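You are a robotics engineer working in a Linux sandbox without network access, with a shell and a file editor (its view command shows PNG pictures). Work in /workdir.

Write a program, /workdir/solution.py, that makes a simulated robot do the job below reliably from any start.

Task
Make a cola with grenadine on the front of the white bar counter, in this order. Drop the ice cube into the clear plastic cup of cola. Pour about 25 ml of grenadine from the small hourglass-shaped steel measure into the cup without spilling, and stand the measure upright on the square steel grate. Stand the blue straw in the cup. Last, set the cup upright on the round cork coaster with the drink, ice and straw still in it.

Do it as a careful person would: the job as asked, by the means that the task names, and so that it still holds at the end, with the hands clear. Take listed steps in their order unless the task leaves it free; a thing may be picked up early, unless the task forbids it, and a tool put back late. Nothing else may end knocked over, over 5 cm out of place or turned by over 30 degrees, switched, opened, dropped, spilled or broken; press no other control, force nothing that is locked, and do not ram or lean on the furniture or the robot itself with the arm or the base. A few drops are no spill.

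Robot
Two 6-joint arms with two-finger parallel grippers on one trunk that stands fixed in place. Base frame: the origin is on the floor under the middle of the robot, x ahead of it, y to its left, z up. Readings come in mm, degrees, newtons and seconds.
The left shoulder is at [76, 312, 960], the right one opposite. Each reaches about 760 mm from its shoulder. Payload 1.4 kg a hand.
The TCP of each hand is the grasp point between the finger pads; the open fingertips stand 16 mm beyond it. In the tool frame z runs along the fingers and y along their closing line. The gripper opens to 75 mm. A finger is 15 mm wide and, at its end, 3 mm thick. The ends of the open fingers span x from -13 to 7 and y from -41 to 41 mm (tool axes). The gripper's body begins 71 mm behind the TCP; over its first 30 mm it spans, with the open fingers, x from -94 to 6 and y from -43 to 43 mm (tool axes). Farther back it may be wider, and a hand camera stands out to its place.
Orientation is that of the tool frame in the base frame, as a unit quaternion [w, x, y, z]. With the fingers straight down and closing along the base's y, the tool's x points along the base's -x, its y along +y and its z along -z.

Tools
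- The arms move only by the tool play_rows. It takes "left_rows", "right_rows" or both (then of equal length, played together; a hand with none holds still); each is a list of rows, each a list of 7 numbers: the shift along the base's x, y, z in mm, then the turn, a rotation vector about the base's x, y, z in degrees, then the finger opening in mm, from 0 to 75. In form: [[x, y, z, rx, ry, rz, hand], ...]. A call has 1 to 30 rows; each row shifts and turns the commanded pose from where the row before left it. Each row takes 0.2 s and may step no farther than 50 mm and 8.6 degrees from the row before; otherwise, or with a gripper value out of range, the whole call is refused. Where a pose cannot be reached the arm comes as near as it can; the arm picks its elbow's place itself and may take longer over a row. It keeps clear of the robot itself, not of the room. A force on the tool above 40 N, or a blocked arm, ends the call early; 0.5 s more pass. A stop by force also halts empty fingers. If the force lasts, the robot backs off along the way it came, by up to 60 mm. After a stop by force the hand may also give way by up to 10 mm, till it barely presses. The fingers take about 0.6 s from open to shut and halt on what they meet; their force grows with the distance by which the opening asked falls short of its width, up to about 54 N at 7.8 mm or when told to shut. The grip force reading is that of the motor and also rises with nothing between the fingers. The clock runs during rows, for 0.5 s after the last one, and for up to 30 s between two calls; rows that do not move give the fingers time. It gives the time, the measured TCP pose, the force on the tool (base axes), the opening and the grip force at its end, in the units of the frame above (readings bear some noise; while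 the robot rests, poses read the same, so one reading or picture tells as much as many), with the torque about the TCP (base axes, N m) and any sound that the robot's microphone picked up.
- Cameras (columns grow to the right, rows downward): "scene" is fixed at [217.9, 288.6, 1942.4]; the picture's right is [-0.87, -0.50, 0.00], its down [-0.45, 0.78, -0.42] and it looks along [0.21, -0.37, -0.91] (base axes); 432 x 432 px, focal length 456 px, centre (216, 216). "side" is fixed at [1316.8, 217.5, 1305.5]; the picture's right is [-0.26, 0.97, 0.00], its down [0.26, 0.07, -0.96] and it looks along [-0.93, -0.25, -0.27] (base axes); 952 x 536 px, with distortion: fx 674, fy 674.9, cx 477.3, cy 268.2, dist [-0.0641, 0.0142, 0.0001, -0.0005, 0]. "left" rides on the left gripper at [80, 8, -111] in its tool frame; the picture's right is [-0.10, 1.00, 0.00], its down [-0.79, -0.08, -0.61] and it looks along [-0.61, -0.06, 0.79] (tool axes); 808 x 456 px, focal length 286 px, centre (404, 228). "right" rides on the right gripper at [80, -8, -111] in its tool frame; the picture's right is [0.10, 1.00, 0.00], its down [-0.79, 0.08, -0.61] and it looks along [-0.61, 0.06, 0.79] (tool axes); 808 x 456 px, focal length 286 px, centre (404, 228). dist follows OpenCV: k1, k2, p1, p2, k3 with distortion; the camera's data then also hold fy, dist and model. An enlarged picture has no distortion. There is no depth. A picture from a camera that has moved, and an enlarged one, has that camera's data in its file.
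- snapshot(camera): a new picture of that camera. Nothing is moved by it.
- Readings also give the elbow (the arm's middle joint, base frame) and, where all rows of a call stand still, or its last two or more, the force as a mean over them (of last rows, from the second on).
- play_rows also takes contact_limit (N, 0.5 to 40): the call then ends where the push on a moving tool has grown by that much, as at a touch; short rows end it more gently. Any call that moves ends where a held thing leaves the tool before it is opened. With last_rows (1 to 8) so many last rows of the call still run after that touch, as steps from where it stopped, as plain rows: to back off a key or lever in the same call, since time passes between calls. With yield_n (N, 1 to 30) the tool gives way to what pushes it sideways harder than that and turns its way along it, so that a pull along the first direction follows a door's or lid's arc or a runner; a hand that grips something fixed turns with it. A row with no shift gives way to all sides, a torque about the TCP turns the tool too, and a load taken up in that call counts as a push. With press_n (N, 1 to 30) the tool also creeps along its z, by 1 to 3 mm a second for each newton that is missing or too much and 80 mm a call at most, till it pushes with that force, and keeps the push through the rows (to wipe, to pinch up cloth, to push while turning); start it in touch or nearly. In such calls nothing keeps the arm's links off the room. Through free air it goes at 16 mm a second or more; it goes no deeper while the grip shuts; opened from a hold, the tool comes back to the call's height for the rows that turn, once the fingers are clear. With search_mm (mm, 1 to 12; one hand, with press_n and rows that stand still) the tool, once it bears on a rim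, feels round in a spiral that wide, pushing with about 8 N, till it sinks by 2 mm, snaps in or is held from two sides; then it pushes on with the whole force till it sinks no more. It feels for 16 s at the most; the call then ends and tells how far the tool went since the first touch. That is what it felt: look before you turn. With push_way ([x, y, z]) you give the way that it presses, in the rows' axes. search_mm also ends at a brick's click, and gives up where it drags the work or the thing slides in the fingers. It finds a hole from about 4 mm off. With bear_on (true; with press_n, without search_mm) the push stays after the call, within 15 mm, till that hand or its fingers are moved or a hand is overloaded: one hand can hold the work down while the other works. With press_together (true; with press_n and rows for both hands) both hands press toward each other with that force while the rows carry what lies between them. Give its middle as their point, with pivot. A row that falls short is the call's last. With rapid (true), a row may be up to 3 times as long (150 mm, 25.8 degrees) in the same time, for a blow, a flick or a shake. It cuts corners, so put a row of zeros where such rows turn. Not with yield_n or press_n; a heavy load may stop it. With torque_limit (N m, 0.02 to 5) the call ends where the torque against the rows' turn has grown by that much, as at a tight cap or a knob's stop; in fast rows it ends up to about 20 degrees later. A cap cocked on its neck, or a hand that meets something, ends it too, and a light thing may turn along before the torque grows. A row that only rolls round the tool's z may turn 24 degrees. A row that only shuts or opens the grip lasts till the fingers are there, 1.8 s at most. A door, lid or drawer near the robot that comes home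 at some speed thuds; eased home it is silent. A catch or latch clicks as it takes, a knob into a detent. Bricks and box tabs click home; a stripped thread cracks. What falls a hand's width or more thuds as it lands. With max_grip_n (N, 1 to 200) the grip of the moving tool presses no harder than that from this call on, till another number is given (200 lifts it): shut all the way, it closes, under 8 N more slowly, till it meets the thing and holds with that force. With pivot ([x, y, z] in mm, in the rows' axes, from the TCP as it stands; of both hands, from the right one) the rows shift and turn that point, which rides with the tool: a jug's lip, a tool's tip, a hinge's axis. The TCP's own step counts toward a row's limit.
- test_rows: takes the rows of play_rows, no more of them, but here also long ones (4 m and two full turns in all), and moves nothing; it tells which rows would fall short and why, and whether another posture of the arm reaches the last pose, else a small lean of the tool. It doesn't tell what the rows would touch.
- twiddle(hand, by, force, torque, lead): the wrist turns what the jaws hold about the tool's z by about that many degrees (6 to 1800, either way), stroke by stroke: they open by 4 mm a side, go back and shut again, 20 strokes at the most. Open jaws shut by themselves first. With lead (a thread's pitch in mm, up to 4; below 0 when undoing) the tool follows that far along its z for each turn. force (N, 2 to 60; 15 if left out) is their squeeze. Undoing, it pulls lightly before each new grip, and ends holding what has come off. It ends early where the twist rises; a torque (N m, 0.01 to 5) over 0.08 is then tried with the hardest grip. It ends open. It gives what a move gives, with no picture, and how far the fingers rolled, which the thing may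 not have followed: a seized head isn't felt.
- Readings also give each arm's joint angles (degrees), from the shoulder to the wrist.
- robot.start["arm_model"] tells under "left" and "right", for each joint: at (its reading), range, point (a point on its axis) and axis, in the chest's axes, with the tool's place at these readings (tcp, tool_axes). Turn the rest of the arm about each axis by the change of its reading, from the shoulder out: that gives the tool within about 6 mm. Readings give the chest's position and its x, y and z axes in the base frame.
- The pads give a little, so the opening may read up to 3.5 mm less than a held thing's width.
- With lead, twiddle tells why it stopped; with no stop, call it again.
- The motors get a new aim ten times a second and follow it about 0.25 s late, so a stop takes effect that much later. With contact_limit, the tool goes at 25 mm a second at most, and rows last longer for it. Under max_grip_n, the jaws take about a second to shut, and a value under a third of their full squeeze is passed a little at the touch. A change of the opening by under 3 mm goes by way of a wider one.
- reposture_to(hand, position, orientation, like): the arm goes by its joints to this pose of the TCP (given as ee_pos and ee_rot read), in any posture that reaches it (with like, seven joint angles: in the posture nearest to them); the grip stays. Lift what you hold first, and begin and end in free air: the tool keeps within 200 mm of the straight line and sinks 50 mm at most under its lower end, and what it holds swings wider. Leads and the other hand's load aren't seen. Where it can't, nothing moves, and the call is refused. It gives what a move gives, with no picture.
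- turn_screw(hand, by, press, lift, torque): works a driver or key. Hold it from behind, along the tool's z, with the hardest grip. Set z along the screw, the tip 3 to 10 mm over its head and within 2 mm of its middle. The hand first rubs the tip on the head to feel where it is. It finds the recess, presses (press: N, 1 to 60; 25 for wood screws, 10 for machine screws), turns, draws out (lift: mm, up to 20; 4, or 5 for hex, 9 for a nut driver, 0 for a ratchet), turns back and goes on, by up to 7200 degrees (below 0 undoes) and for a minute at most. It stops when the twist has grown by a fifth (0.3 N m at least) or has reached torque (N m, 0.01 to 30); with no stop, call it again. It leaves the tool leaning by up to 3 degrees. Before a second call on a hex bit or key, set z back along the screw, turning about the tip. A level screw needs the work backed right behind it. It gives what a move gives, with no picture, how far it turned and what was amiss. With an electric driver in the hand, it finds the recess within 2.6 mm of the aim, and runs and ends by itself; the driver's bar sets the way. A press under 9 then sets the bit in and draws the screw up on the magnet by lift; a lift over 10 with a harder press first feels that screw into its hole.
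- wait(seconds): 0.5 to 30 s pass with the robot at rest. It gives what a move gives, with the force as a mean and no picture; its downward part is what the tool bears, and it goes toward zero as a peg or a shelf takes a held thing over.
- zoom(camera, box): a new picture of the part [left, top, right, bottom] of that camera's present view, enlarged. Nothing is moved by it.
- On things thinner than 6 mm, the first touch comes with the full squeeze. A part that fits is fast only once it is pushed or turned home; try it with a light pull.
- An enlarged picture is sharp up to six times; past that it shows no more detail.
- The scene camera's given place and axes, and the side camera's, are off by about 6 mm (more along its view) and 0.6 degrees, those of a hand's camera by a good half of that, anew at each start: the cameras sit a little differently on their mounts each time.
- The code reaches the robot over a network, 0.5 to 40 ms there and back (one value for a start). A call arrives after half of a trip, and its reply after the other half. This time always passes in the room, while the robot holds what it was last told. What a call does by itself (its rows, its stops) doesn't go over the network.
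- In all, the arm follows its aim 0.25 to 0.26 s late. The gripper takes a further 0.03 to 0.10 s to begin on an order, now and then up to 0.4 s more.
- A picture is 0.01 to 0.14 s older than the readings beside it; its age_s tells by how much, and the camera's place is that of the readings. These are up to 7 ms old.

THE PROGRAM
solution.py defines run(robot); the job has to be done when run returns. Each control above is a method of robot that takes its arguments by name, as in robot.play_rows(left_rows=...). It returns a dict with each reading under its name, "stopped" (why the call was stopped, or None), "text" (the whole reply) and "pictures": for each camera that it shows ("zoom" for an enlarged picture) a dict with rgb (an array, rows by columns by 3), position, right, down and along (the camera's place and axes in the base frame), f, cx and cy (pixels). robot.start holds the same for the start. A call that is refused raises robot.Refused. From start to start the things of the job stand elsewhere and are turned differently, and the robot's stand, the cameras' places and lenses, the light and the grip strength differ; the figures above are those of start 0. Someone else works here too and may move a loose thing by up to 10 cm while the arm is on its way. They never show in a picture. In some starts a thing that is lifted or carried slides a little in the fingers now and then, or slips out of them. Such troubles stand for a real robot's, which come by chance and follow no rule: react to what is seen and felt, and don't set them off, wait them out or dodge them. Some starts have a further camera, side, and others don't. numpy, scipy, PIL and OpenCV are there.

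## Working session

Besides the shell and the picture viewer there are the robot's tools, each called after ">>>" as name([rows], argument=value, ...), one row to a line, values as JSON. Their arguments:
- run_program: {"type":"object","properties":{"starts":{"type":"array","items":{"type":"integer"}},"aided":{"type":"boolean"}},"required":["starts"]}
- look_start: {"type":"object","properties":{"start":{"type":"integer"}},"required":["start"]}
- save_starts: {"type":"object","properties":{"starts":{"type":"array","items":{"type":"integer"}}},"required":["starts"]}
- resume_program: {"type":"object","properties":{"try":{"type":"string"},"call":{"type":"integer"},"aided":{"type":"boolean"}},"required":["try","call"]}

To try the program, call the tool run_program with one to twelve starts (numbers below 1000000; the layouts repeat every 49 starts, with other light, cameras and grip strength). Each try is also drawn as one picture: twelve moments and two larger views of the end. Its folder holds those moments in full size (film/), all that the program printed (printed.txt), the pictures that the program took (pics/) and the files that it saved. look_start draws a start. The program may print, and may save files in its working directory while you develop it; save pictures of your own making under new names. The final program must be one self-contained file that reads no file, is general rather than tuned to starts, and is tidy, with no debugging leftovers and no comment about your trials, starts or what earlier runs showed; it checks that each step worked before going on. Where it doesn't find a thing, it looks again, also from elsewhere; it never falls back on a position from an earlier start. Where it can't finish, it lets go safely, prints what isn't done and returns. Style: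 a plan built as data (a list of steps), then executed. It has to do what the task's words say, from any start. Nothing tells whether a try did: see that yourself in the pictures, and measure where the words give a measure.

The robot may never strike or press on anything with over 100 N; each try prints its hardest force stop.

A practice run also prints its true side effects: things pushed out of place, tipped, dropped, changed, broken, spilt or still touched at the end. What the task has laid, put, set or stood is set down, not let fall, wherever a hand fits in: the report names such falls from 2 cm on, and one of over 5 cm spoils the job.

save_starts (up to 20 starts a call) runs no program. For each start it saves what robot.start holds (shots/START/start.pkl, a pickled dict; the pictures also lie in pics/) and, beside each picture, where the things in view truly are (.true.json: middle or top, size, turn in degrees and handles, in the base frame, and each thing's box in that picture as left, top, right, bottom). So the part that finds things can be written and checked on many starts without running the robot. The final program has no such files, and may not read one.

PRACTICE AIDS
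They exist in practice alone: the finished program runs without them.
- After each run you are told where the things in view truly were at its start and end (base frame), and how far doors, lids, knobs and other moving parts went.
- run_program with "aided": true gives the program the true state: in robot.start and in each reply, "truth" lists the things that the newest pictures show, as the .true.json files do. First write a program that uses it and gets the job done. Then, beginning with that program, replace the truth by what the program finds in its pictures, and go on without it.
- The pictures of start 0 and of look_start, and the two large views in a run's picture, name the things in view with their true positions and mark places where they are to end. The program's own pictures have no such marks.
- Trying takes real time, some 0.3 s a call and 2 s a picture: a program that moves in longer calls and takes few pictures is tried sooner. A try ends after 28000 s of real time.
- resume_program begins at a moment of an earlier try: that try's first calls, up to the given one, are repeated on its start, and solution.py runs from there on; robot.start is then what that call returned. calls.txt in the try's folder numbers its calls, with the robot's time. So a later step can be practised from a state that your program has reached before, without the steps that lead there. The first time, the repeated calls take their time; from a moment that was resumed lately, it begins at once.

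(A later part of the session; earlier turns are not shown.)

```bash
cd /workdir/dev; cat p3_calib.py p4_arm.py
```

```text
# ------------------------------------------------------------- calibration

# Sections of a finger in the tool frame: z, least x, thickness. Its straight edge is at x = 7.
FINGER = np.array([(16, -5, 3), (4, -15, 6), (-17, -35, 13), (-35, -55, 22), (-50, -90, 33), (-71, -94, 33)])
PALM = block((100, 90, 50)) + (-44, 0, -111)
TIP_EDGE = np.array([(-9.7, 37.5, 8.4), (-3.7, 37.5, 16.2), (7, 37.5, 16), (7, 40.4, 15.5), (7, 43.1, 1)])
TIPS = Shape("open fingertips", (), (TIP_EDGE, TIP_EDGE * (1, -1, 1)))
FLAT_DEPTH = 380.0      # of the plain band along the counter's front


def finger(opening, side, slack=0.0):
    """Corners of the finger on the tool's +y (side 1) or -y (side -1)."""
    return np.array([(x, side * (opening / 2 + y), z + slack) for z, least, thickness in FINGER
                     for x in (least - slack, 7 + slack) for y in (-slack, thickness + slack)])


@dataclass
class Sighting:
    """Where a hand's camera truly was, as told by the counter's pattern."""
    joints: np.ndarray
    pose: np.ndarray
    weights: np.ndarray     # whitens an error of pose
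    scene: np.ndarray       # the pose of the scene camera that was assumed
    coupling: np.ndarray    # how pose would change with that


class Landmarks:
    """The things, and the marks printed on the counter, by which a hand's camera is located."""
    SPREAD = np.array([9.0, 9.0, 7.0, 3.0, 3.0, 3.0])

    def __init__(self, scene, things):
        self.scene = scene
        vacant = scene.free.copy()
        for shape, pose in things.items():
            scene.cover(apply(pose, shape.cloud), vacant)
        grey = scene.logs.mean(2)
        groove = blur(grey, 3) - blur(grey, 0.9)
        field = scene.field(1)
        rows, columns = np.nonzero((groove > 0.04) & (length(field) > 0.4) & cv2.erode(vacant, np.ones((25, 25))))
        pixels = np.c_[columns, rows].astype(float)
        angles = np.arctan2(field[rows, columns, 1], field[rows, columns, 0]) / 2
        points = scene.onto(pixels, COUNTER)
        directions = scene.onto(pixels + np.c_[np.cos(angles), np.sin(angles)], COUNTER) - points
        front = min(apply(pose, shape.cloud)[:, X].min() for shape, pose in things.items())
        chosen = np.flatnonzero((points[:, X] > front + 10) & (points[:, X] < front + FLAT_DEPTH))
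        chosen = RANDOM.permutation(chosen)[:900]
        self.marks = points[chosen], directions[chosen] / length(directions[chosen])[:, None]

    def visible(self, view, things):
        """Points and directions of the edges that a view should show."""
        parts = [self.marks] + [(apply(pose, points), directions @ pose[:3, :3].T) for shape, pose in things.items()
                                for points, directions in [shape.outline(view, pose)]]
        points, directions = (np.vstack(part) for part in zip(*parts))
        rays = points - place(view.pose)
        shown = (sample(view.free, view.project(points)[None], cv2.INTER_NEAREST)[0] > 0) & (length(rays) < 650)
        shown &= RANDOM.random(len(points)) < (300 / length(rays)) ** 1.5
        return points[shown], directions[shown]

    def locate(self, view, things, doubt):
        """The true pose of a hand's view, its weights and its coupling; None if the match is poor."""
        spread, start = self.SPREAD * doubt, view.pose
        cover = np.diag(spread ** 2)
        for sigma, tries in ((7, 3000), (3, 1000), (1.5, 400), (1, 300)):
            points, directions = outline = self.visible(view, things)
            if len(points) < 100:
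                return None
            drift = difference(view.pose, start)

            def score(offsets):
                worlds = view.pose @ np.linalg.inv(moved(view.pose, offsets))
                return view.agreement(outline, worlds, sigma) - 0.002 * (((offsets + drift) / spread) ** 2).sum(1)

            offset, cover = climb(score, cover, tries, 5)
            cover += np.diag(self.SPREAD * 0.012 * sigma) ** 2
            view.pose = moved(view.pose, offset)
        view.score = view.agreement(outline, np.eye(4)[None], 1)[0]
        if view.score < 0.3:
            return None
        pixels = view.project(points)
        normals = (view.project(points + directions) - pixels)[:, ::-1] * (1, -1)
        normals /= length(normals)[:, None] + 1e-6
        steps, source = np.eye(6) / 100, self.scene.project(points)
        own = view.project(points, moved(view.pose, steps))
        lent = np.array([view.project(self.scene.onto(source, points[:, Z], pose))
                         for pose in moved(self.scene.pose, steps)])
        own, lent = (100 * ((shifted - pixels) * normals).sum(2).T for shifted in (own, lent))
        coupling = -np.linalg.lstsq(own, lent, rcond=1e-4)[0]
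        cover = np.linalg.inv(own.T @ own / 25 + np.diag(self.SPREAD ** -2)) + np.diag([0.6] * 3 + [0.1] * 3) ** 2
        return view.pose, np.linalg.cholesky(np.linalg.inv(cover)).T, coupling


class ArmModel:
    """How an arm truly stands at given readings: joint offsets, sag, and the seats of its root and camera."""
    OFFSETS, SAG, ROOT, SEAT = slice(0, 6), slice(6, 12), slice(12, 15), slice(15, 21)
    USUAL = np.array([0] * 6 + [0, 0.04, 0.05, 0.5, 0.6, 0.3] + [0] * 9, float)
    DOUBT = np.array([0.7, 1, 1, 2.5, 2.5, 2.5, 0.01, 0.05, 0.05, 0.3, 0.3, 0.1, 7, 4, 3, 3, 3, 4, 0.35, 0.35, 0.35])

    def __init__(self, side, chest, mount):
        self.chain = Chain(side, chest)
        self.root, self.mount = self.chain.root, mount
        self.tips = None        # where the fingertips seem to be from the camera's stated seat
        self.sightings = []
        self.adopt(self.USUAL)

    def adopt(self, values):
        self.values, self.chain.root = values, self.root + values[self.ROOT]
        self.seat = self.mount @ motion(values[self.SEAT])

    def error(self, torques):
        return self.values[self.OFFSETS] + self.values[self.SAG] * torques

    def true_joints(self, readings):
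        return readings + self.error(self.chain.torques(readings))

    def readings(self, joints):
        return joints - self.error(self.chain.torques(joints - self.values[self.OFFSETS]))

    def tip_error(self):
        middle = np.array([[0.0, 0.0, 16.0]])
        return (apply(self.seat @ np.linalg.inv(self.mount) @ self.tips, middle) - middle)[0]


def calibrate(models, stated):
    """Fit the arms to their sightings; gives the true pose of the scene camera for its stated one."""
    seen = [model for model in models if model.sightings]
    stacks = [[np.array(column) for column in zip(*(
        (one.joints, model.chain.torques(one.joints), one.pose, one.weights, one.coupling,
         difference(one.scene, stated)) for one in model.sightings))] for model in seen]

    def misfit(values):
        parts = [values[:6] / (6, 6, 12, 0.6, 0.6, 0.6)]
        for model, own, stack in zip(seen, values[6:].reshape(len(seen), -1), stacks):
            joints, torques, poses, weights, couplings, assumed = stack
            model.adopt(own)
            errors = difference(model.chain.tool(joints + model.error(torques)) @ model.seat, poses)
            errors -= np.einsum("nij,nj->ni", couplings, values[:6] - assumed)
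            model.misfits = np.einsum("nij,nj->ni", weights, errors)
            parts += [model.misfits.ravel(), (own - model.USUAL) / model.DOUBT]
            if model.tips is not None:
                parts.append(model.tip_error() / 0.4)
        return np.concatenate(parts)

    values = np.concatenate([np.zeros(6)] + [model.values for model in seen])
    for loss, scale in (("soft_l1", 2), ("cauchy", 3)):
        values = least_squares(misfit, values, loss=loss, f_scale=scale, ftol=1e-4).x
    misfit(values)
    return moved(stated, values[:6])


# -------------------------------------------------------------------- arms

OPEN = 75.0
PARK = np.array([-60.0, -10.0, 100.0, 45.0, 90.0, 0.0])
FRICTION = np.array([0.17, 0.68, 0.68, 0.7, 0.33, 0.3])      # how far each joint trails its command
PLAY = np.array([0.09, 0.04, 0.0, 0.03, 0.08, 0.02])         # how far each link trails its motor
QUICK, STEADY, GENTLE = (32, 5.0), (16, 3.0), (7, 2.0)       # mm and degrees a row


def finger_probes(opening):
    points = []
    for z in (16, 10, 4, -3, -10, -18, -27, -38, -50, -66):
        least, thickness = (np.interp(-z, -FINGER[:, 0], FINGER[:, column]) for column in (1, 2))
        points += [(x, side * (opening / 2 + y), z) for x in np.linspace(least, 7, min(5, int((7 - least) / 8) + 2))
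                   for y in ((0, thickness) if z < 5 else (thickness / 2,)) for side in (1, -1)]
    return np.array(points)


def raised(joints, angle):
    """Swing the arm up about its shoulder while the hand keeps its attitude."""
    return joints + np.multiply.outer(angle, (0, -1, 0, 1, 0, 0))


def between(first, last, count):
    """Poses on the straight way from one pose to another."""
    return moved(first, np.linspace(0, 1, count)[:, None] * difference(last, first))


class Arm:
    """One arm, steered in true coordinates although its joints are soft and its readings are off."""

    def __init__(self, robot, side):
        self.robot, self.side = robot, side
        start = robot.start
        self.nominal = Chain(side, start["chest position"])
        self.take(start)
        self.aim = self.stated
        mount = np.linalg.inv(self.stated) @ camera_pose(start["pictures"][side])
        self.model = ArmModel(side, start["chest position"], mount)
        self.chain = self.model.chain
        self.frame = [0, 0, *start["pictures"][side]["rgb"].shape[1::-1]]
        self.opening = OPEN
        self.held = None        # the shape in the fingers,
        self.hold = None        # and its pose in the tool frame
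        across = mount[Y, 3]
        self.balls = np.array([(x, y, -88, 19) for x in (-76, -44, -12) for y in (-28, 0, 28)]
                              + [(-44, 0, z, 34) for z in (-115, -140)]
                              + [(x, across, -126, 8) for x in (5, 25, 45, 65)] + [(88, across, -122, 16)])

    def take(self, reply):
        self.reading = np.delete(reply[f"{self.side}_joint angles"], 2)
        self.width = reply[f"{self.side}_gripper_width"]
        self.stated = shift(reply[f"{self.side}_ee_pos"])
        self.stated[:3, :3] = Rotation.from_quat(np.roll(reply[f"{self.side}_ee_rot"], -1)).as_matrix()

    @property
    def lead(self):
        """How far the command is ahead of the reading."""
        return np.nan_to_num(self.nominal.solve(self.aim) - self.reading)

    @property
    def links(self):
        return self.reading - PLAY * np.tanh(self.lead / 0.1)

    @property
    def joints(self):
        return self.model.true_joints(self.links)

    @property
    def tool(self):
        return self.chain.tool(self.joints)

    def body(self, joints):
        """Centres and radii of balls that fill the arm and the hand, less the fingers."""
        frames = self.chain.frames(joints)
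        shoulder, elbow, wrist, hand = (place(frame) for frame in frames[1:5])
        links = [elbow + share * (end - elbow) for end in (shoulder, wrist) for share in (0.2, 0.4, 0.6, 0.8)]
        centres = np.concatenate([apply(frames[-1], self.balls[:, :3]),
                                  np.stack(links + [elbow, wrist, hand], -2)], -2)
        return centres, np.r_[self.balls[:, 3], [34] * 8, 45, 48, 48]

    def clearance(self, joints, things, opening, held=None, hold=None):
        """The least gap to the counter and the things. The fingertips may come down to the counter."""
        tools = self.chain.tool(joints)
        centres, radii = self.body(joints)
        fingers = apply(tools, finger_probes(opening))
        gaps = [(centres[..., Z] - radii).min(-1) - COUNTER, 4 * (fingers[..., Z].min(-1) - COUNTER) + 8]
        parts = [centres, fingers] + ([apply(tools @ hold, held.probes)] if held else [])
        if held:
            gaps.append(parts[-1][..., Z].min(-1) - COUNTER)
        points = np.concatenate(parts, -2).astype(np.float32)
        radii = np.pad(radii, (0, points.shape[-2] - len(radii)))
        for shape, pose in things.items():
            gaps.append((shape.distance(apply(np.linalg.inv(pose).astype(np.float32), points)) - radii).min(-1))
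        return np.min(gaps, 0)

    def route(self, start, goal, things, opening, held=None, hold=None, leeway=22):
        """A free way between two sets of joint angles, or None. A drink is kept upright on it."""
        def gap(joints):
            return self.clearance(joints, things, opening, held, hold)

        needed = min(leeway, gap(np.array([start, goal])).min() - 3)
        for rises in sorted(itertools.product((0, 4, 8, 13, 20, 30), repeat=2), key=sum):
            first, last = raised(start, rises[0]), raised(goal, rises[1])
            across = np.linspace(first, last, 24)
            if held in (MEASURE, CUP):
                tools = self.chain.tool(across)
                level = between(tools[0], tools[-1], len(tools))
                level[:, :3, 3] = place(tools) + (level - tools)[:, :3, :3] @ TOOL
                across = self.chain.solve(level)
            path = np.vstack([np.linspace(start, first, 6), across, np.linspace(last, goal, 6)])
            if self.room(path).min() > 1 and gap(path).min() >= needed:
                return path
        return None

    def room(self, joints):
        return joint_room(joints - self.model.values[ArmModel.OFFSETS])

    def play(self, aims, **options):
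        """Send the command through these poses, one a row."""
        steps = difference(aims, np.concatenate([self.aim[None], aims[:-1]]))
        rows = [[*map(float, step), float(self.opening)] for step in steps]
        reply = self.robot.play_rows(**{f"{self.side}_rows": rows}, **options)
        self.take(reply)
        self.aim = aims[-1]
        trouble = reply["stopped"] or next((key for key in reply if "out of reach" in key), None)
        if trouble:
            self.resume()
            raise Setback(f"the {self.side} arm was stopped: {trouble}")

    def resume(self):
        """After a stop the command is unknown: set it to where the hand is."""
        self.aim = self.stated
        turn = np.roll(Rotation.from_matrix(self.aim[:3, :3]).as_quat(), 1)
        try:
            self.take(self.robot.reposture_to(hand=self.side, position=place(self.aim).tolist(), orientation=turn.tolist(),
                                              like=np.insert(self.reading, 2, 0).tolist()))
        except self.robot.Refused:
            pass

    def steer(self, waypoints):
        """Go through true joint angles, one set a row, with the command ahead by the friction."""
        lead = np.clip(self.lead, -1.7 * FRICTION, 1.7 * FRICTION)
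        low, high = np.minimum(-FRICTION, lead), np.maximum(FRICTION, lead)
        previous, commands = self.links, []
        for reading in self.model.readings(waypoints):
            lead = np.clip(lead + np.clip(4 * (reading - previous), -FRICTION, FRICTION), low, high)
            commands.append(reading + lead + PLAY * np.tanh(lead / 0.1))
            previous = reading
        aims = [self.aim]
        for aim in self.nominal.tool(np.clip(commands, JOINT_LOW + 0.3, JOINT_HIGH - 0.3)):
            step = difference(aim, aims[-1])
            aims += list(between(aims[-1], aim, 2 + int(max(length(step[:3]) / 49, length(step[3:]) / 8.5)))[1:])
        for first in range(1, len(aims), 30):
            self.play(np.array(aims[first:first + 30]))

    def follow(self, path, pace):
        """Run along a path of true joint angles, easing in and out."""
        path = np.vstack([self.joints, path])
        tools = self.chain.tool(path)
        steps = difference(tools[1:], tools[:-1])
        rows = np.r_[0, np.cumsum(np.max([length(steps[:, :3]) / pace[0], length(steps[:, 3:]) / pace[1],
                                          np.abs(np.diff(path, axis=0)).max(1) / 8], 0) + 1e-6)]
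        calls = int(rows[-1] / 25) + 1
        count = int(rows[-1] / calls) + 4
        speeds = np.minimum(np.minimum(np.arange(count), np.arange(count)[::-1]) + 0.5, 3)
        for call in range(calls):
            stations = (call + np.cumsum(speeds) / speeds.sum()) * rows[-1] / calls
            self.steer(np.column_stack([np.interp(stations, rows, column) for column in path.T]))

    def settle(self, joints, tolerance=1.2):
        """Take up what the hand has fallen short by."""
        for _ in range(5):
            if length(place(self.tool) - place(self.chain.tool(joints))) < tolerance:
                return
            self.steer(joints[None])

    def travel(self, goal, things, pace=QUICK, leeway=22):
        path = self.route(self.joints, goal, things, self.width, self.held, self.hold, leeway)
        if path is None:
            raise Setback(f"the {self.side} arm has no free way")
        self.follow(path, pace)

    def grip(self, opening, force=200):
        self.opening = opening
        self.play(np.array([self.aim] * (1 if opening else 4)), max_grip_n=force)

    def hide(self, view):
        """Mark in a view what this arm covers."""
        for side in (1, -1):
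            view.cover(apply(self.tool, finger(self.width, side, 2)), view.free)
        view.cover(apply(self.tool, PALM), view.free)
        if length(place(view.pose) - place(self.tool)) > 200:
            for centre, radius in zip(*self.body(self.joints)):
                view.cover(centre + cone((0.8, -1), (1.2, 0), (0.8, 1)) * radius, view.free)

    def picture(self, box=None):
        return self.robot.zoom(camera=self.side, box=box or self.frame)["pictures"]["zoom"]

    def look(self):
        view = View(self.picture(), self.tool @ self.model.seat)
        self.hide(view)
        return view

    def sight_tips(self):
        """Find the open fingertips in the hand's picture, which tells how the camera sits."""
        blank = View(self.robot.start["pictures"][self.side], self.model.mount)
        pixels = blank.project(np.vstack(TIPS.lines))
        view = View(self.picture([*map(int, pixels.min(0) - 30), *map(int, pixels.max(0) + 30)]), self.model.mount)
        tips, score = fit([view], TIPS, np.eye(4), (4, 3, 4, 0, 0, 0))
        if score > 0.6:
            self.model.tips = tips
```

```bash
cd /workdir/dev; cat p5_bar.py p6_task.py
```

```text
# ---------------------------------------------------------------- the scene

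@dataclass
class Choice:
    """A way to do something: its merit, and true joint angles for each of its poses."""
    merit: float
    joints: np.ndarray


class Bar:
    """The robot's arms and what it knows of the things on the counter."""
    SEARCH_ORDER = (COASTER, CUP, MEASURE, GRATE, STRAW, ICE)
    LEAST_SCORE = {COASTER: 0.45, CUP: 0.4, MEASURE: 0.4, GRATE: 0.42, STRAW: 0.6, ICE: 0.5}

    def __init__(self, robot):
        self.robot = robot
        self.arms = [Arm(robot, side) for side in SIDES]
        self.overview = View(robot.start["pictures"]["scene"], camera_pose(robot.start["pictures"]["scene"]))
        self.stated = self.overview.pose
        self.things = {}
        self.loose = list(self.SEARCH_ORDER)        # what is to be found on the bare counter
        self.landmarks = None

    def without(self, *shapes):
        return {shape: pose for shape, pose in self.things.items() if shape not in shapes}

    def scene_view(self, picture):
        view = View(picture, self.overview.pose)
        for arm in self.arms:
            arm.hide(view)
        return view

    def zoom(self, box):
        return self.robot.zoom(camera="scene", box=[int(edge) for edge in box])["pictures"]["zoom"]

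    def close_up(self, points):
        """An enlarged view of the scene camera that takes in these points."""
        pixels, size = self.overview.project(points), len(self.overview.rgb)
        side = int(np.clip(np.ptp(pixels, axis=0).max() + 24, size / 6, size))
        corner = np.clip((pixels.min(0) + pixels.max(0) - side) // 2, 0, size - side)
        return self.scene_view(self.zoom([*corner, *(corner + side)]))

    def mosaic(self):
        size = len(self.overview.rgb) // 3
        tiles = [[self.zoom(size * np.array([column, row, column + 1, row + 1])) for column in range(3)]
                 for row in range(3)]
        rgb = np.vstack([np.hstack([tile["rgb"] for tile in row]) for row in tiles])
        return self.scene_view({**tiles[0][0], "rgb": rgb})

    def park(self):
        for arm in self.arms:
            if np.abs(arm.reading - PARK).max() > 8:
                arm.travel(PARK, self.things)

    def unfold(self):
        """Take the hands up past the counter's edge, and out of the scene camera's way."""
        for arm in self.arms:
            tool = arm.tool
            arm.follow(arm.chain.solve(between(tool, shift(UP * max(0, 1010 - tool[Z, 3])) @ tool, 8)), QUICK)
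            arm.follow(np.linspace(arm.joints, PARK, 20), QUICK)

    def survey(self):
        """Find everything that lies on the counter."""
        self.park()
        view = self.mosaic()
        top, found = TopView(view), self.without(*self.loose)
        for shape in self.loose:
            found[shape], score, _ = top.find(shape, found)
            if score < self.LEAST_SCORE[shape]:
                raise Setback(f"the {shape.name} is not to be seen")
        self.things = found
        self.landmarks = Landmarks(view, found)

    def sight(self, arm, view, doubt=0.3):
        """Improve the calibration with a picture from a hand, and set that view's pose right."""
        located = self.landmarks.locate(view, self.things, doubt)
        if located:
            arm.model.sightings.append(Sighting(arm.links, *located[:2], self.overview.pose, located[2]))
            pose = calibrate([one.model for one in self.arms], self.stated)

            def corrected(points):
                return self.overview.onto(self.overview.project(points), points[:, Z], pose)

            for shape, old in self.things.items():
                middle = apply(old, shape.cloud).mean(0, keepdims=True)
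                self.things[shape] = shift((corrected(middle) - middle)[0]) @ old
            self.landmarks.marks = corrected(self.landmarks.marks[0]), self.landmarks.marks[1]
            self.overview.pose = self.landmarks.scene.pose = pose
        view.pose = arm.tool @ arm.model.seat

    def viewpoints(self, arm, count):
        """Postures, as unlike as can be, from which a hand's camera sees much of the things."""
        spots = np.array([place(pose) for pose in self.things.values()])
        draw = RANDOM.uniform((360, -600, 1060, -50, 25, -70), (760, 600, 1150, 50, 85, 70), (4000, 6))
        headings = bearing(draw[:, :3] - arm.chain.root) + draw[:, 3]
        tools = shift(draw[:, :3]) @ pointing(headings, draw[:, 4]) @ about(Z, draw[:, 5])
        joints = arm.chain.solve(tools)
        tools, joints = tools[arm.room(joints) > 8], joints[arm.room(joints) > 8]
        blank = View(self.robot.start["pictures"][arm.side], arm.model.seat)
        for side in (1, -1):
            blank.cover(finger(OPEN, side, 4), blank.free)
        blank.cover(PALM, blank.free)
        local = apply(np.linalg.inv(tools), spots + 20 * UP)
        shown = sample(cv2.erode(blank.free, np.ones((21, 21)), borderValue=0), blank.project(local), cv2.INTER_NEAREST)
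        worth = (shown * np.minimum(1, 300 / length(local - place(arm.model.seat)))).sum(1)
        worth *= arm.clearance(joints, self.things, OPEN) > 45
        novelty = np.full(len(joints), 60.0)
        for _ in range(count):
            chosen = joints[np.argmax(worth * novelty)]
            novelty = np.minimum(novelty, length(joints - chosen))
            yield chosen

    def calibrate_arms(self):
        for arm in self.arms:
            arm.grip(OPEN)
            for joints in self.viewpoints(arm, 10):
                arm.travel(joints, self.things, leeway=40)
                if arm.model.tips is None:
                    arm.sight_tips()
                self.sight(arm, arm.look(), 1 if len(arm.model.sightings) < 2 else 0.5)
                if len(arm.model.sightings) >= 6 and (length(arm.model.misfits) < 6).sum() >= 6:
                    break
            else:
                raise Setback(f"the {arm.side} camera's pictures don't agree")
            self.park()

    def best(self, arm, tools, costs, opening, things, held=None, hold=None, rises=()):
        """The best of some sequences of tool poses, or None. It begins with its first pose raised."""
        joints = arm.chain.solve(tools)
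        joints = np.concatenate([raised(joints[:, :1], np.array(rises, float)), joints], 1)
        room = arm.room(joints).min(1)
        merits = np.where(room > 2, np.minimum(room, 12) - costs, -np.inf)
        order = np.argsort(-merits)[:(room > 2).sum()]
        choice = None
        for first in range(0, len(order), 25):
            batch = order[first:first + 25]
            if choice and choice.merit > merits[batch[0]] - 2:
                break
            gaps = arm.clearance(joints[batch], things, opening, held, hold).min(1)
            totals = np.where(gaps > 3, merits[batch] - 1.5 * np.maximum(0, 11 - gaps), -np.inf)
            if totals.max() > (choice.merit if choice else -np.inf):
                choice = Choice(totals.max(), joints[batch[np.argmax(totals)]])
        return choice


# ----------------------------------------------------------------- handling

def grid(*choices):
    """Every combination of some lists of numbers, as one array for each list."""
    return [np.ravel(axis).astype(float) for axis in np.meshgrid(*choices, indexing="ij")]


def vectors(x, y, z):
    return np.stack(np.broadcast_arrays(x, y, z), -1).astype(float)


@dataclass(frozen=True)
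class Grasp:
    """How a thing is picked up."""
    shape: Shape
    tools: np.ndarray       # tool poses in the thing's frame,
    costs: np.ndarray       # and how much each is disliked
    opening: float
    force: float
    widths: tuple           # between which the fingers come to rest on it


def ice_grasp():
    pitch, short = grid((30, 33, 36, 40, 46, 54, 62, 72, 82), (0, 4, 8))
    sine, cosine = np.sin(np.radians(pitch)), np.cos(np.radians(pitch))
    tools = shift(vectors(-6 * cosine - short, 0, 4 + 0.8 * short + 16 * sine + 7 * cosine)) @ pointing(0, pitch)
    return Grasp(ICE, tools, 1.5 * short + 0.15 * np.abs(pitch - 66), 62, 15, (18, 38))


def measure_grasp():
    pitch = np.array([12.0, 16, 20, 25, 30, 36, 44])
    tools = shift(vectors(0 * pitch, 0, MEASURE_HEIGHT - 15)) @ pointing(0, pitch)
    return Grasp(MEASURE, tools, 0.1 * np.abs(pitch - 25), OPEN, 25, (34, 48))


def straw_grasp():
    pitch, along = grid((50, 58, 66, 74, 82, 90), (-62, -50, 50, 62))
    sine, cosine = np.sin(np.radians(pitch)), np.cos(np.radians(pitch))
    tools = shift(vectors(along - 13 * cosine, 0, 0.3 + 16 * sine + 7 * cosine)) @ pointing(0, pitch)
    return Grasp(STRAW, tools, 0.25 * (90 - pitch) + 0.1 * (62 - np.abs(along)), 36, 10, (2.5, 10))


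def cup_grasp():
    pitch, side = grid((32, 40, 50, 60, 70, 80), (1, -1))
    tools = shift(vectors(0, side * (CUP_WALL - 1), CUP_HEIGHT - 8)) @ about(X, -5 * side) @ pointing(0, pitch)
    return Grasp(CUP, tools, 0.2 * np.abs(pitch - 70), 34, 15, (0.5, 16))


def upright_at(spots, hold):
    """Tool poses that stand a round thing on each of these spots, every way round."""
    index, turn = grid(range(len(spots)), range(0, 360, 10))
    return shift(np.asarray(spots, float)[index.astype(int)]) @ about(Z, turn) @ np.linalg.inv(hold), index.astype(int)


def askew(arm, tools):
    """How much each pose makes the wrist turn aside, as a cost."""
    joints = np.nan_to_num(arm.chain.solve(tools))
    return 0.03 * np.abs(joints[..., 4] - 90) + 0.02 * np.abs(joints[..., 5])


class Bartender(Bar):
    """Picks things up and puts them where they belong."""

    def way_to_pick(self, arm, grasp, tool):
        shape = grasp.shape
        if shape is ICE:
            turn, skew = grid(range(0, 360, 90), range(-35, 36, 7))
        else:
            turn, skew = grid(range(0, 360, shape.symmetry or 10), [0])
        tools = self.things[shape] @ about(Z, turn + skew) @ tool
        return self.best(arm, tools[:, None], askew(arm, tools) + 0.012 * skew ** 2, grasp.opening, self.things,
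                         rises=(7, 4, 2, 1))

    def way_to_drop_ice(self, arm, hold):
        heading, pitch, depth = grid(range(-45, 46, 15), (35, 45, 55, 65, 75), (0, 8, 16, 24))
        cup = place(self.things[CUP])
        tools = pointing(bearing(cup - arm.chain.root) + heading, pitch)
        tools[:, :3, 3] = cup + vectors(0, 0, CUP_HEIGHT - depth) - apply(tools @ hold, 12 * UP[None])[:, 0]
        sequence = shift(vectors(0, 0, (depth[:, None] + 32) * (1, 0.5, 0))) @ tools[:, None]
        return self.best(arm, sequence, askew(arm, tools) - 0.3 * depth, 38, self.without(ICE), ICE, hold)

    def way_to_pour(self, arm, hold):
        tilts = np.array([0.0, 12, 24, 36, 48, 60, 72, 84])
        heading, aside, extra = grid(range(-75, 76, 15), (0, -20, 20, -35, 35, -50, 50, -62, 62), (0, 10))
        cup = place(self.things[CUP])
        back, above = np.array([(42, 27, 19, 14, 11, 9, 8, 8), (54, 52, 46, 38, 30, 22, 18, 16)])
        lips = vectors(-back, 0, CUP_HEIGHT + above + extra[:, None])
        toward = about(Z, bearing(cup - arm.chain.root) + heading + aside)[:, None]
        facing = bearing(np.linalg.inv(hold)[:3, Z])
        measures = (shift(cup) @ toward @ shift(lips) @ about(Y, tilts) @ shift((-MEASURE_RIM, 0, -MEASURE_HEIGHT))
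                    @ about(Z, -aside - facing)[:, None])
        tools = measures @ np.linalg.inv(hold)
        costs = askew(arm, tools[:, 0]) + 0.003 * aside ** 2 + 0.3 * extra
        return self.best(arm, tools, costs, 2 * MEASURE_RIM, self.without(MEASURE), MEASURE, hold)

    def way_to_stand(self, arm, hold, shape, support, offsets, opening):
        spots = apply(self.things[support], vectors(*offsets, support.height))
        tools, index = upright_at(spots, hold)
        costs = askew(arm, tools) + 0.25 * np.hypot(*offsets)[index]
        return self.best(arm, tools[:, None], costs, opening, self.without(shape, STRAW if shape is CUP else None),
                         rises=(4, 2))

    def way_to_grate(self, arm, hold):
        return self.way_to_stand(arm, hold, MEASURE, GRATE, grid(*[(0, -20, 20, -38, 38)] * 2), OPEN)

    def way_to_coaster(self, arm, hold):
        return self.way_to_stand(arm, hold, CUP, COASTER, grid([0], [0]), 34)

    def way_to_insert(self, arm, hold):
        spot, twist, roll = grid(range(0, 360, 30), (0, -35, 35, -65, 65), range(0, 360, 15))
        cup = place(self.things[CUP])
        foot = cup + apply(about(Z, spot), np.array([[21.0, 0, 3]]))[:, 0]
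        axis = cup + apply(about(Z, spot + twist), np.array([[27.0, 0, CUP_HEIGHT]]))[:, 0] - foot
        end = -np.sign(np.linalg.inv(hold)[X, 3])
        lean = np.degrees(np.arctan2(length(axis[:, :2]), axis[:, Z]))
        straws = (shift(foot) @ about(Z, bearing(axis)) @ about(Y, lean) @ about(Z, roll) @ about(Y, 90 * end)
                  @ shift((-end * STRAW_LENGTH / 2, 0, -STRAW_WIDTH / 2)))
        tools = straws @ np.linalg.inv(hold)
        sequence = shift(vectors(0, 0, np.array([100, 65, 30, 0]))) @ tools[:, None]
        return self.best(arm, sequence, askew(arm, tools) + 0.02 * np.abs(twist), 20, self.without(STRAW))

    def choose(self, grasp, later):
        """The arm and the tool pose that suit both the picking and what comes later."""
        options = []
        for arm in self.arms:
            for tool, cost in zip(grasp.tools, grasp.costs):
                pick = self.way_to_pick(arm, grasp, tool)
                if pick:
                    options.append((pick.merit - cost, arm, tool))
        best = (-np.inf, None, None)
        for merit, arm, tool in sorted(options, key=lambda option: -option[0]):
            if merit + 14 * len(later) < best[0]:
                break
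            for way in later:
                choice = way(arm, np.linalg.inv(tool))
                if choice is None:
                    break
                merit += choice.merit
            else:
                best = max(best, (merit, arm, tool), key=lambda option: option[0])
        if best[1] is None:
            raise Setback(f"no hand can do it with the {grasp.shape.name} where it is")
        return best[1:]

    def pick(self, grasp, later):
        shape = grasp.shape
        arm, tool = self.choose(grasp, later)
        arm.grip(grasp.opening)
        for stop in (0, 1):
            way = self.way_to_pick(arm, grasp, tool)
            arm.travel(way.joints[stop], self.things, STEADY if stop else QUICK)
            view = arm.look()
            self.sight(arm, view)
            pose, score = fit([view], shape, self.things[shape], (3, 3, 0, 0, 0, 4 if shape.symmetry else 0))
            if score > 0.35:
                self.things[shape] = pose
        way = self.way_to_pick(arm, grasp, tool)
        arm.follow(way.joints[2:-1], GENTLE)
        arm.settle(way.joints[-2])
        arm.follow(way.joints[-1:], GENTLE)
        arm.settle(way.joints[-1])
        arm.grip(0, grasp.force)
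        if not grasp.widths[0] < arm.width < grasp.widths[1]:
            raise Setback(f"the fingers missed the {shape.name}")
        arm.held, arm.hold = shape, np.linalg.inv(arm.chain.tool(way.joints[-1])) @ self.things.pop(shape)
        arm.follow(way.joints[-2:0:-1], GENTLE)
        return arm

    def lower(self, arm, joints):
        """Come down onto a pose, and a little past it, till the hand feels the thing bear."""
        arm.follow(raised(joints, 0.8)[None], GENTLE)
        arm.settle(raised(joints, 0.8))
        for rise in np.arange(0.55, -1.3, -0.25):
            arm.steer(raised(joints, rise)[None])
            if arm.tool[Z, 3] - arm.chain.tool(raised(joints, rise))[Z, 3] > 2.5:
                return

    def release(self, arm, opening):
        self.things[arm.held] = arm.tool @ arm.hold
        arm.held = None
        arm.grip(opening)

    def drop_ice(self):
        arm = self.pick(ice_grasp(), [self.way_to_drop_ice])
        way = self.way_to_drop_ice(arm, arm.hold)
        arm.travel(way.joints[0], self.things)
        self.sight(arm, arm.look())
        way = self.way_to_drop_ice(arm, arm.hold)
        arm.travel(way.joints[0], self.things)
        arm.settle(way.joints[0])
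        arm.follow(way.joints[1:], GENTLE)
        self.release(arm, 38)
        del self.things[ICE]
        self.loose.remove(ICE)
        arm.follow(way.joints[::-1], STEADY)
        self.park()

    def pour(self):
        arm = self.pick(measure_grasp(), [self.way_to_pour, self.way_to_grate])
        way = self.way_to_pour(arm, arm.hold)
        arm.travel(way.joints[0], self.things, STEADY)
        arm.settle(way.joints[0])
        arm.look()
        for joints in way.joints[1:]:
            arm.follow(joints[None], (7, 1.2))
            self.robot.wait(seconds=1)
        arm.follow(way.joints[::-1], STEADY)
        way = self.way_to_grate(arm, arm.hold)
        arm.travel(way.joints[0], self.things, STEADY)
        arm.look()
        self.lower(arm, way.joints[-1])
        self.release(arm, OPEN)
        self.loose.remove(MEASURE)
        arm.follow(way.joints[::-1], STEADY)
        self.park()

    def insert_straw(self):
        arm = self.pick(straw_grasp(), [self.way_to_insert])
        arm.look()
        way = self.way_to_insert(arm, arm.hold)
        arm.travel(way.joints[0], self.things)
        arm.settle(way.joints[0])
        arm.look()
        arm.follow(way.joints[1:-1], GENTLE)
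        self.lower(arm, way.joints[-1])
        self.release(arm, 24)
        self.loose.remove(STRAW)
        arm.follow(arm.chain.solve(arm.tool @ shift(vectors(0, 0, -np.arange(10, 51, 10)))), STEADY)
        self.park()

    def serve(self):
        arm = self.pick(cup_grasp(), [self.way_to_coaster])
        del self.things[STRAW]
        way = self.way_to_coaster(arm, arm.hold)
        arm.travel(way.joints[0], self.things, STEADY)
        arm.look()
        self.lower(arm, way.joints[-1])
        self.release(arm, 34)
        arm.follow(raised(way.joints[-1], np.arange(1, 13)), STEADY)
        self.park()


def run(robot):
    bar = Bartender(robot)
    for step in (bar.unfold, bar.survey, bar.calibrate_arms, bar.drop_ice, bar.pour, bar.insert_straw, bar.serve):
        try:
            step()
        except Setback as setback:
            print("not done:", setback)
            return
```

```bash
cd /workdir/dev; cat dbg.py x1.py x2.py lib.py t16.py
```

```text
# ======== dev instrumentation (not part of the final program)
import pickle, time, traceback
np.set_printoptions(precision=1, suppress=True, linewidth=200)
_N = {'ice cube': ICE, 'clear plastic cup': CUP, 'spirit measure': MEASURE, 'drip tray grate': GRATE, 'paper straw': STRAW, 'coaster': COASTER}
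class D:
    truth = {}; t = 0; bar = None; n = 0; side = False; robot = None; keep = []; told = {}
def say(*a): print(f'[{D.t:.0f}]', *a)
class Proxy:
    def __init__(s, r): s._r = r; s.start = r.start; s.Refused = r.Refused; s.calls = 0; s._note(r.start)
    def _note(s, r):
        D.t = r.get('time', D.t)
        for t in r.get('truth') or []:
            k = _N.get(t['name'])
            if not k: continue
            D.truth[k] = t; old = D.told.setdefault(k, t)
            held = D.bar and any(a.held is k for a in D.bar.arms)
            if held: D.told[k] = t
            elif length(np.subtract(t['centre'], old['centre'])) > 2.5:
                say('  MOVED', k.name, np.subtract(t['centre'], old['centre']), 'tilt', t.get('tilt'), 'hands', [int(length(place(a.tool) - old['centre'])) for a in D.bar.arms] if D.bar else ''); D.told[k] = t
        for k, v in r.items():
            if k not in s.start and 'allow' not in k and 'mean' not in k and k not in ('age_s',): say('  reply', k, str(v)[:150])
        if r.get('stopped'): say('  STOPPED', r['stopped'])
        return r
    def __getattr__(s, name):
        f = getattr(s._r, name)
        def g(**k): s.calls += 1; return s._note(f(**k))
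        return g
def rel(k):
    "true centre of k in the frame the program uses (aligned by the coaster and cup)"
    t = D.truth.get(k)
    if not t: return None
    return np.array(t['centre']) + D.off(t['centre'])
def align():
    ks = [k for k in D.bar.things if k in D.truth]
    if len(ks) < 3: D.off = lambda c: np.zeros(3); return
    A = np.array([[*D.truth[k]['centre'][:2], 1] for k in ks]); B = np.array([place(D.bar.things[k])[:2] for k in ks]) - A[:, :2]
    m = A[:, :2].mean(0); W = np.linalg.lstsq(np.vstack([np.c_[A[:, :2] - m, A[:, 2]], [[40, 0, 0], [0, 40, 0]]]), np.vstack([B, np.zeros((2, 2))]), rcond=None)[0]
    D.off = lambda c: np.r_[np.r_[np.array(c[:2]) - m, 1] @ W, 0]
D.off = lambda c: np.zeros(3)
def centre(k, pose): return apply(pose, UP[None] * k.height / 2)[0]
def err(k, pose):
    if k not in D.truth: return ''
    ax = X if k is STRAW else Z
    return f"{k.name} est-true {centre(k, pose) - rel(k)} tilt {np.degrees(np.arccos(abs(pose[Z, ax]))):.0f}/{D.truth[k].get('tilt')}"
def savepic(tag, view, marks=()):
    im = view.rgb.copy()
    for k, p in marks:
        for u in np.nan_to_num(view.project(apply(p, k.outline(view, p)[0]))): cv2.circle(im, (int(u[0] + .5), int(u[1] + .5)), 1, (0, 255, 0), -1)
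    D.n += 1; cv2.imwrite(f'd{D.n:03d}_{tag}.jpg', im[..., ::-1]); return D.n
def side(tag, point, half=110):
    if not D.side: return
    p = D.robot.start['pictures']['side']; v = View(p, camera_pose(p)); h = half * v.focal / length(point - place(v.pose))
    u = np.clip(v.project(np.array(point)[None])[0], (1.8 * h, h), np.array(p['rgb'].shape[1::-1]) - (1.8 * h, h))
    z = D.robot.zoom(camera='side', box=[int(u[0] - 1.77 * h), int(u[1] - h), int(u[0] + 1.77 * h), int(u[1] + h)])['pictures']['zoom']
    savepic('side_' + tag, View(z, camera_pose(z))); D.keep.append(dict(tag='side_' + tag, pic=z, truth=dict(D.truth)))
def wrap(owner, name):
    def deco(f):
        old = owner[name] if isinstance(owner, dict) else getattr(owner, name)
        new = lambda *a, **k: f(old, *a, **k)
        owner.__setitem__(name, new) if isinstance(owner, dict) else setattr(owner, name, new)
    return deco
@wrap(Bar, '__init__')
def _(old, s, r): old(s, r); D.bar = s
@wrap(Bar, 'calibrate_arms')
def _(old, s):
    old(s); align()
    for a in s.arms: say('cal', a.side, a.model.values[:6], a.model.values[12:18], 'chi', length(a.model.misfits))
@wrap(Bar, 'sight')
def _(old, s, arm, view, *a):
    t0 = arm.tool; n = len(arm.model.sightings); view.score = 0; old(s, arm, view, *a)
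    if n >= 6: align(); say('sight %.2f' % view.score, 'chi %.1f' % length(arm.model.misfits[-1]), difference(arm.tool, t0))
@wrap(Arm, 'look')
def _(old, s):
    v = old(s); th = dict(D.bar.things)
    if s.held: th[s.held] = s.tool @ s.hold
    D.keep.append(dict(tag='hand', side=s.side, rgb=v.rgb, focal=v.focal, centre=v.centre, pose=v.pose, free=v.free, tool=s.tool, held=s.held and s.held.name, things={k.name: p for k, p in th.items()}, truth={k.name: (rel(k), D.truth[k]) for k in D.truth}))
    if len(s.model.sightings) >= 6: savepic('hand', v, th.items())
    return v
_infind = []
@wrap(TopView, 'find')
def _(old, *a):
    _infind.append(1); r = old(*a); _infind.pop(); return r
@wrap(globals(), 'fit')
def _(old, views, shape, pose, *a, **k):
    r = old(views, shape, pose, *a, **k)
    if not _infind and shape is not TIPS: say('fit %.2f' % r[1], difference(r[0], pose), err(shape, r[0]), 'pic', [savepic('fit', v, [(shape, r[0])]) for v in views])
    return r
@wrap(Arm, 'settle')
def _(old, s, joints, *a):
    c = D.robot.calls; e0 = place(s.tool) - place(s.chain.tool(joints)); old(s, joints, *a); e = place(s.tool) - place(s.chain.tool(joints))
    if length(e) > 1.5 or length(e0) > 4: say('settle', e0, '->', e, D.robot.calls - c)
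@wrap(Arm, 'grip')
def _(old, s, opening, *a):
    if opening == 0: side('pre', place(s.tool))
    old(s, opening, *a)
    if opening == 0: say('grip', s.side, s.width, 'tcp', place(s.tool), 'q', np.round(s.reading))
@wrap(Bartender, 'pick')
def _(old, s, *a):
    arm = old(s, *a); side('held', place(arm.tool)); say('picked call', D.robot.calls, err(arm.held, arm.tool @ arm.hold)); return arm
@wrap(Bartender, 'release')
def _(old, s, arm, *a):
    side('release', place(arm.tool) - 30 * UP); say('release w', arm.width, err(arm.held, arm.tool @ arm.hold), 'z', D.truth.get(arm.held, {}).get('foot_top_z')); old(s, arm, *a)
_run = run
def run(robot):
    D.robot = Proxy(robot); t0 = time.time()
    try: _run(D.robot)
    except Exception: traceback.print_exc(file=__import__('sys').stdout)
    say('calls', D.robot.calls, 'real %.0f' % (time.time() - t0))
    for k in D.keep:
        if 'truth' in k: k['truth'] = {getattr(a, 'name', a): b for a, b in k['truth'].items()}
    pickle.dump(D.keep, open('keep.pkl', 'wb'))
D.side = True
@wrap(Arm, 'follow')
def _(old, s, path, pace):
    old(s, path, pace)
    if pace == (7, 1.2): side('pour', place(D.bar.things[CUP]) + 70 * UP, 85); say('pour', err(MEASURE, s.tool @ s.hold), s.width)
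@wrap(Bar, 'park')
def _(old, s):
    old(s)
    if s.things:
        side('cup', place(s.things[CUP]) + 41 * UP, 55); v = s.close_up(apply(s.things[CUP], CUP.cloud)); savepic('scene', v)
np.set_printoptions(precision=2)
def _run(robot):
    b=Bar(robot); b.unfold(); a=b.arms[1]
    def show(tag,goal): print(tag,'e',a.reading-a.model.readings(goal),'lead',a.lead,'p',place(a.tool)-place(a.chain.tool(goal)))
    for p,pitch in (((645,-232,1060),20),((480,-100,1050),70)):
        q=a.chain.solve(shift(p)@pointing(bearing(np.array(p)-a.chain.root),pitch))
        a.follow(np.linspace(a.joints,raised(q,4),20),QUICK); show('quick',raised(q,4))
        for w in (.5,1,3): a.take(robot.wait(seconds=w)); show('wait',raised(q,4))
        a.follow(raised(q,np.array([2,0])),GENTLE); show('gentle',q)
        a.take(robot.wait(seconds=2)); show('wait',q)
        for i in range(4): a.steer(q[None]); show('settle',q)
        a.grip(0); show('grip',q); a.grip(75)
    print('steps')
    for j in (1,3):
        c=a.nominal.solve(a.aim); r0=a.reading; out=[]
        for d in (.3,.6,.9,1.2,1.5,1.8,1.5,1.2,.9,.6,.3,0,-.3,-.6,-.9):
            a.play(a.nominal.tool((c+d*np.eye(6)[j])[None])); out.append(a.reading[j]-r0[j])
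        print(j,np.array(out))
import glob,pickle,time,sys
for _f in sorted(glob.glob('/workdir/dev/p[0-9]_*.py')): exec(compile(open(_f).read(),_f,'exec'))
np.set_printoptions(precision=2,suppress=True,linewidth=200)
NAMES={ICE:'ice cube',CUP:'clear plastic cup',MEASURE:'spirit measure',GRATE:'drip tray grate',STRAW:'paper straw',COASTER:'coaster'}
def mosaics():
    for d,rgb,f,c,M,th in pickle.load(open('/workdir/dev/mos.pkl','rb')):
        yield d,View(dict(rgb=rgb,f=f,cx=c[0]+.5,cy=c[1]+.5),M),th
def draw(v,shape,pose,im=None,col=(0,255,0)):
    im=v.rgb.copy() if im is None else im
    for u in np.nan_to_num(v.project(apply(pose,shape.outline(v,pose)[0]))): cv2.circle(im,(int(round(u[0])),int(round(u[1]))),0,col,-1)
    return im
def sheet(ims,cols,f='/workdir/dev/a.png'):
    ims=list(ims); h=max(i.shape[0] for i in ims); w=max(i.shape[1] for i in ims)
    ims=[np.pad(i,((0,h-i.shape[0]),(0,w-i.shape[1]),(0,0))) for i in ims]; ims+=[ims[0]*0]*(-len(ims)%cols)
    cv2.imwrite(f,np.vstack([np.hstack(ims[i:i+cols]) for i in range(0,len(ims),cols)])[...,::-1])
from lib import *
# offline planning on all layouts
L=np.load('layouts.npy'); st=pickle.load(open('../shots/0/start.pkl','rb'))
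class R: start=st
def bar_for(i):
    b=Bartender(R); b.things={s:shift((l[0],l[1],900))@about(Z,0 if s is STRAW else l[2]) for s,l in zip((ICE,CUP,MEASURE,GRATE,STRAW,COASTER),L[i])}; return b
if __name__=='__main__':
  for i in eval(sys.argv[1]):
    b=bar_for(i); out=[]; t0=time.time()
    for g,later in ((ice_grasp(),[b.way_to_drop_ice]),(measure_grasp(),[b.way_to_pour,b.way_to_grate]),(straw_grasp(),[b.way_to_insert]),(cup_grasp(),[b.way_to_coaster])):
        try:
            arm,tool=b.choose(g,later); ws=[b.way_to_pick(arm,g,tool)]+[w(arm,np.linalg.inv(tool)) for w in later]
            (g.shape is MEASURE) and out.append(f"{arm.side[0]}{np.degrees(np.arcsin(-tool[2,2])):.0f}:"+','.join('%.0f'%w.merit for w in ws))
        except Setback as e: out.append("FAIL"+g.shape.name[0])
        if g.shape is MEASURE: b.things[MEASURE]=shift((0,0,14))@b.things[GRATE]
        else: b.things.pop(g.shape)
    print(i,*out,'%.0fs'%(time.time()-t0),end=' | ',flush=True)
```

```bash
cd /workdir; ls runs; cat runs/011*/printed.txt | head -40; cat runs/011*/calls.txt | cut -c1-200 | head -30
```

```text
004_start0
005_start0
006_start0
007_start0
007_start1
007_start7
007_start8
008_start100
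008_start101
008_start102
008_start103
008_start104
008_start105
008_start106
008_start107
008_start108
008_start109
008_start110
008_start111
009_start113
009_start114
009_start116
009_start122
009_start127
009_start131
009_start132
009_start135
009_start137
009_start139
009_start142
009_start143
010_start0
011_start0
quick e [-0.04  0.16 -0.62 -0.08 -0.4   0.4 ] lead [ 0.29  0.56 -0.06 -0.65 -0.01 -0.06] p [1.64 0.35 3.98]
wait e [-0.04  0.16 -0.62 -0.08 -0.4   0.4 ] lead [ 0.29  0.56 -0.06 -0.65 -0.01 -0.06] p [1.64 0.35 3.98]
wait e [-0.04  0.16 -0.62 -0.08 -0.4   0.4 ] lead [ 0.29  0.56 -0.06 -0.65 -0.01 -0.06] p [1.64 0.35 3.98]
wait e [ 0.06  0.16 -0.62 -0.08 -0.4   0.4 ] lead [ 0.19  0.56 -0.06 -0.65 -0.01 -0.06] p [1.52 1.37 3.98]
gentle e [ 0.06 -0.12  0.78 -0.48 -0.1   0.  ] lead [ 0.22  0.84 -0.1  -0.25  0.51 -0.32] p [-1.29  0.1  -3.09]
wait e [ 0.06 -0.12  0.78 -0.48 -0.1   0.  ] lead [ 0.22  0.84 -0.1  -0.25  0.51 -0.32] p [-1.29  0.1  -3.09]
settle e [ 0.16 -0.12  0.48  0.02  0.4  -0.1 ] lead [ 0.15  0.99 -1.16  0.45  0.19 -0.24] p [-1.43 -0.36 -2.28]
settle e [ 0.06  0.18 -0.22  0.02  0.2   0.  ] lead [-0.1   0.85 -0.93  0.48 -0.41  0.07] p [0.73 0.6  0.36]
settle e [-0.14  0.18 -0.22  0.22 -0.4   0.  ] lead [-0.11  0.12 -0.03  0.3  -0.09  0.14] p [ 0.34  0.34 -0.44]
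settle e [ 0.06  0.18  0.58 -0.38  0.1   0.2 ] lead [ 0.04 -0.71  0.07 -0.05  0.22  0.03] p [-0.34  0.31 -5.57]
[32] grip right 0.0 tcp [ 643.96 -231.51 1054.22] q [ 7. 24. 84.  1. 90.  0.]
grip e [ 0.16  0.08  0.68 -0.28  0.5   0.2 ] lead [-0.06 -0.61 -0.03 -0.15 -0.18  0.03] p [-1.04  0.49 -5.78]
numpy/linalg/_linalg.py:2431: RuntimeWarning: invalid value encountered in det
  r = _umath_linalg.det(a, signature=signature)
Traceback (most recent call last):
  File "solution.py", line 1308, in run
    try: _run(D.robot)
         ~~~~^^^^^^^^^
  File "solution.py", line 1320, in _run
    a.follow(np.linspace(a.joints,raised(q,4),20),QUICK); show('quick',raised(q,4))
    ~~~~~~~~^^^^^^^^^^^^^^^^^^^^^^^^^^^^^^^^^^^^^^^^^^^^
  File "solution.py", line 752, in follow
    steps = difference(tools[1:], tools[:-1])
  File "solution.py", line 69, in difference
    vector = Rotation.from_matrix(turn.reshape(-1, 3, 3)).as_rotvec(degrees=True)
             ~~~~~~~~~~~~~~~~~~~~^^^^^^^^^^^^^^^^^^^^^^^^
  File "scipy/spatial/transform/_rotation.pyx", line 1159, in scipy.spatial.transform._rotation.Rotation.from_matrix
numpy.linalg.LinAlgError: SVD did not converge
[33] calls 16 real 64
1 1.4 s play_rows
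2 5.5 s play_rows
3 7.4 s play_rows
4 11.6 s play_rows
5 16.5 s play_rows
6 17.5 s wait
7 19.0 s wait
8 22.6 s wait
9 24.7 s play_rows
10 27.2 s wait
11 27.9 s play_rows
12 28.7 s play_rows
13 29.4 s play_rows
14 30.1 s play_rows
15 32.2 s play_rows
16 33.4 s play_rows
```

```bash
cd /workdir; grep -v "reply" runs/010*/printed.txt | cut -c1-220; tail -30 runs/010*/calls.txt | cut -c1-220
```

```text
[90] cal left [-0.2 -0.  -0.5  3.1 -0.   2.9] [-0.   3.6  0.9 -2.3  0.   4.7] chi [1.6 2.5 1.2 1.8 0.9 2.4]
[90] cal right [-0.1 -0.4  0.1  2.3 -2.7  0.4] [ 4.9 -5.3  0.9  2.7 -5.2  0.4] chi [2.1 1.5 2.3 2.  2.4 1. ]
[96] sight 0.73 chi 2.0 [ 0.2  0.3  0.6 -0.1 -0.1  0. ]
[96] fit 0.51 [-0.8 -1.1 -0.   0.   0.  -2.9] ice cube est-true [-1.1 -1.3 -0. ] tilt 0/0 pic [6]
[99] sight 0.71 chi 1.9 [-0.1 -0.1  0.3 -0.   0.  -0. ]
[99] fit 0.52 [ 0.2  0.6 -0.   0.   0.   1.2] ice cube est-true [-0.6 -0.2 -0. ] tilt 0/0 pic [8]
[106] settle [ 1.5 -0.6  2.4] -> [ 1.6 -1.9  0.6] 5
[112] settle [-1.1  1.4 -3.6] -> [ 0.3 -0.9  0.7] 5
[115] grip left 25.7 tcp [516.7 188.2 924.9] q [ 18.  32.  76.  47. 109.  38.]
[117] picked call 68 ice cube est-true [-1.5  0.3  4. ] tilt 1/1
[122] sight 0.66 chi 2.1 [-0.9  0.6  0.  -0.  -0.   0.1]
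[128] settle [1.2 0.2 0.4] -> [-1.4  0.5 -2.7] 5
[131] release w 25.7 ice cube est-true [-0.5  1.9  4.2] tilt 3/4 z [954.0, 980.0]
[132]   MOVED ice cube [ -1.   3. -51.] tilt 0 hands [18, 673]
[145] sight 0.39 chi 3.6 [ 1.5 -2.4  2.  -0.  -0.2 -0. ]
[145] fit 0.31 [-1.7 -1.2  0.   0.   0.   0. ] measure est-true [-1.6 -1.1 -0. ] tilt 0/0 pic [16]
[147] sight 0.37 chi 0.9 [-0.4  0.7 -0.7  0.   0.1 -0. ]
[147] fit 0.32 [-2.2 -0.8  0.   0.   0.   0. ] measure est-true [-2.1 -0.7 -0. ] tilt 0/0 pic [18]
[159] settle [ 1.6 -0.8  4.8] -> [1.3 0.7 3.9] 5
[162] grip right 42.0 tcp [ 644.6 -229.6  979.9] q [  7.  28.  94. -11.  90.  -2.]
[164] picked call 104 measure est-true [4.1 0.7 6.6] tilt 2/3
[172]   MOVED ice cube [-3.  5.  0.] tilt 0 hands [658, 160]
[172]   MOVED cup [-3.  5.  0.] tilt 0 hands [654, 139]
[176] settle [-3.  -3.2 -9.9] -> [-0.4 -0.7  2.3] 5
[180] pour measure est-true [ 7.7 -1.7  7.1] tilt 13/13 42.0
[185] pour measure est-true [ 8.1 -2.   6.4] tilt 25/25 41.8
[189] pour measure est-true [ 7.8 -2.2  4.5] tilt 36/37 41.8
[194] pour measure est-true [ 8.8 -2.1  3.5] tilt 48/49 41.8
[199] pour measure est-true [ 8.3 -1.   1.9] tilt 60/61 41.7
[203]   MOVED ice cube [1. 0. 3.] tilt 5 hands [653, 105]
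[203] pour measure est-true [ 8.1 -1.   0.8] tilt 72/73 41.7
[208]   MOVED ice cube [3. 1. 1.] tilt 5 hands [652, 101]
[208] pour measure est-true [ 7.2 -0.6 -1.2] tilt 84/85 41.6
[232] settle [ 3.1 -1.4  4.8] -> [ 3.  -0.6  4.4] 5
[233] release w 41.6 measure est-true [ 4.3 -1.6  7.4] tilt 1/1 z [914.0, 1003.0]
not done: the right arm was stopped: right hand out of reach, approached as far as the arm can
[235] calls 148 real 816
119 189.3 s play_rows
120 189.3 s zoom
121 190.9 s wait
122 194.0 s play_rows
123 194.0 s zoom
124 195.6 s wait
125 198.7 s play_rows
126 198.7 s zoom
127 200.2 s wait
128 203.4 s play_rows
129 203.4 s zoom
130 204.9 s wait
131 208.0 s play_rows
132 208.1 s zoom
133 209.6 s wait
134 213.7 s play_rows
135 217.8 s play_rows
136 222.6 s play_rows
137 227.3 s play_rows
138 227.4 s zoom
139 228.9 s play_rows
140 229.6 s play_rows
141 230.4 s play_rows
142 231.1 s play_rows
143 231.8 s play_rows
144 232.5 s play_rows
145 233.3 s play_rows
146 233.3 s zoom
147 234.7 s play_rows
148 235.4 s reposture_to
```

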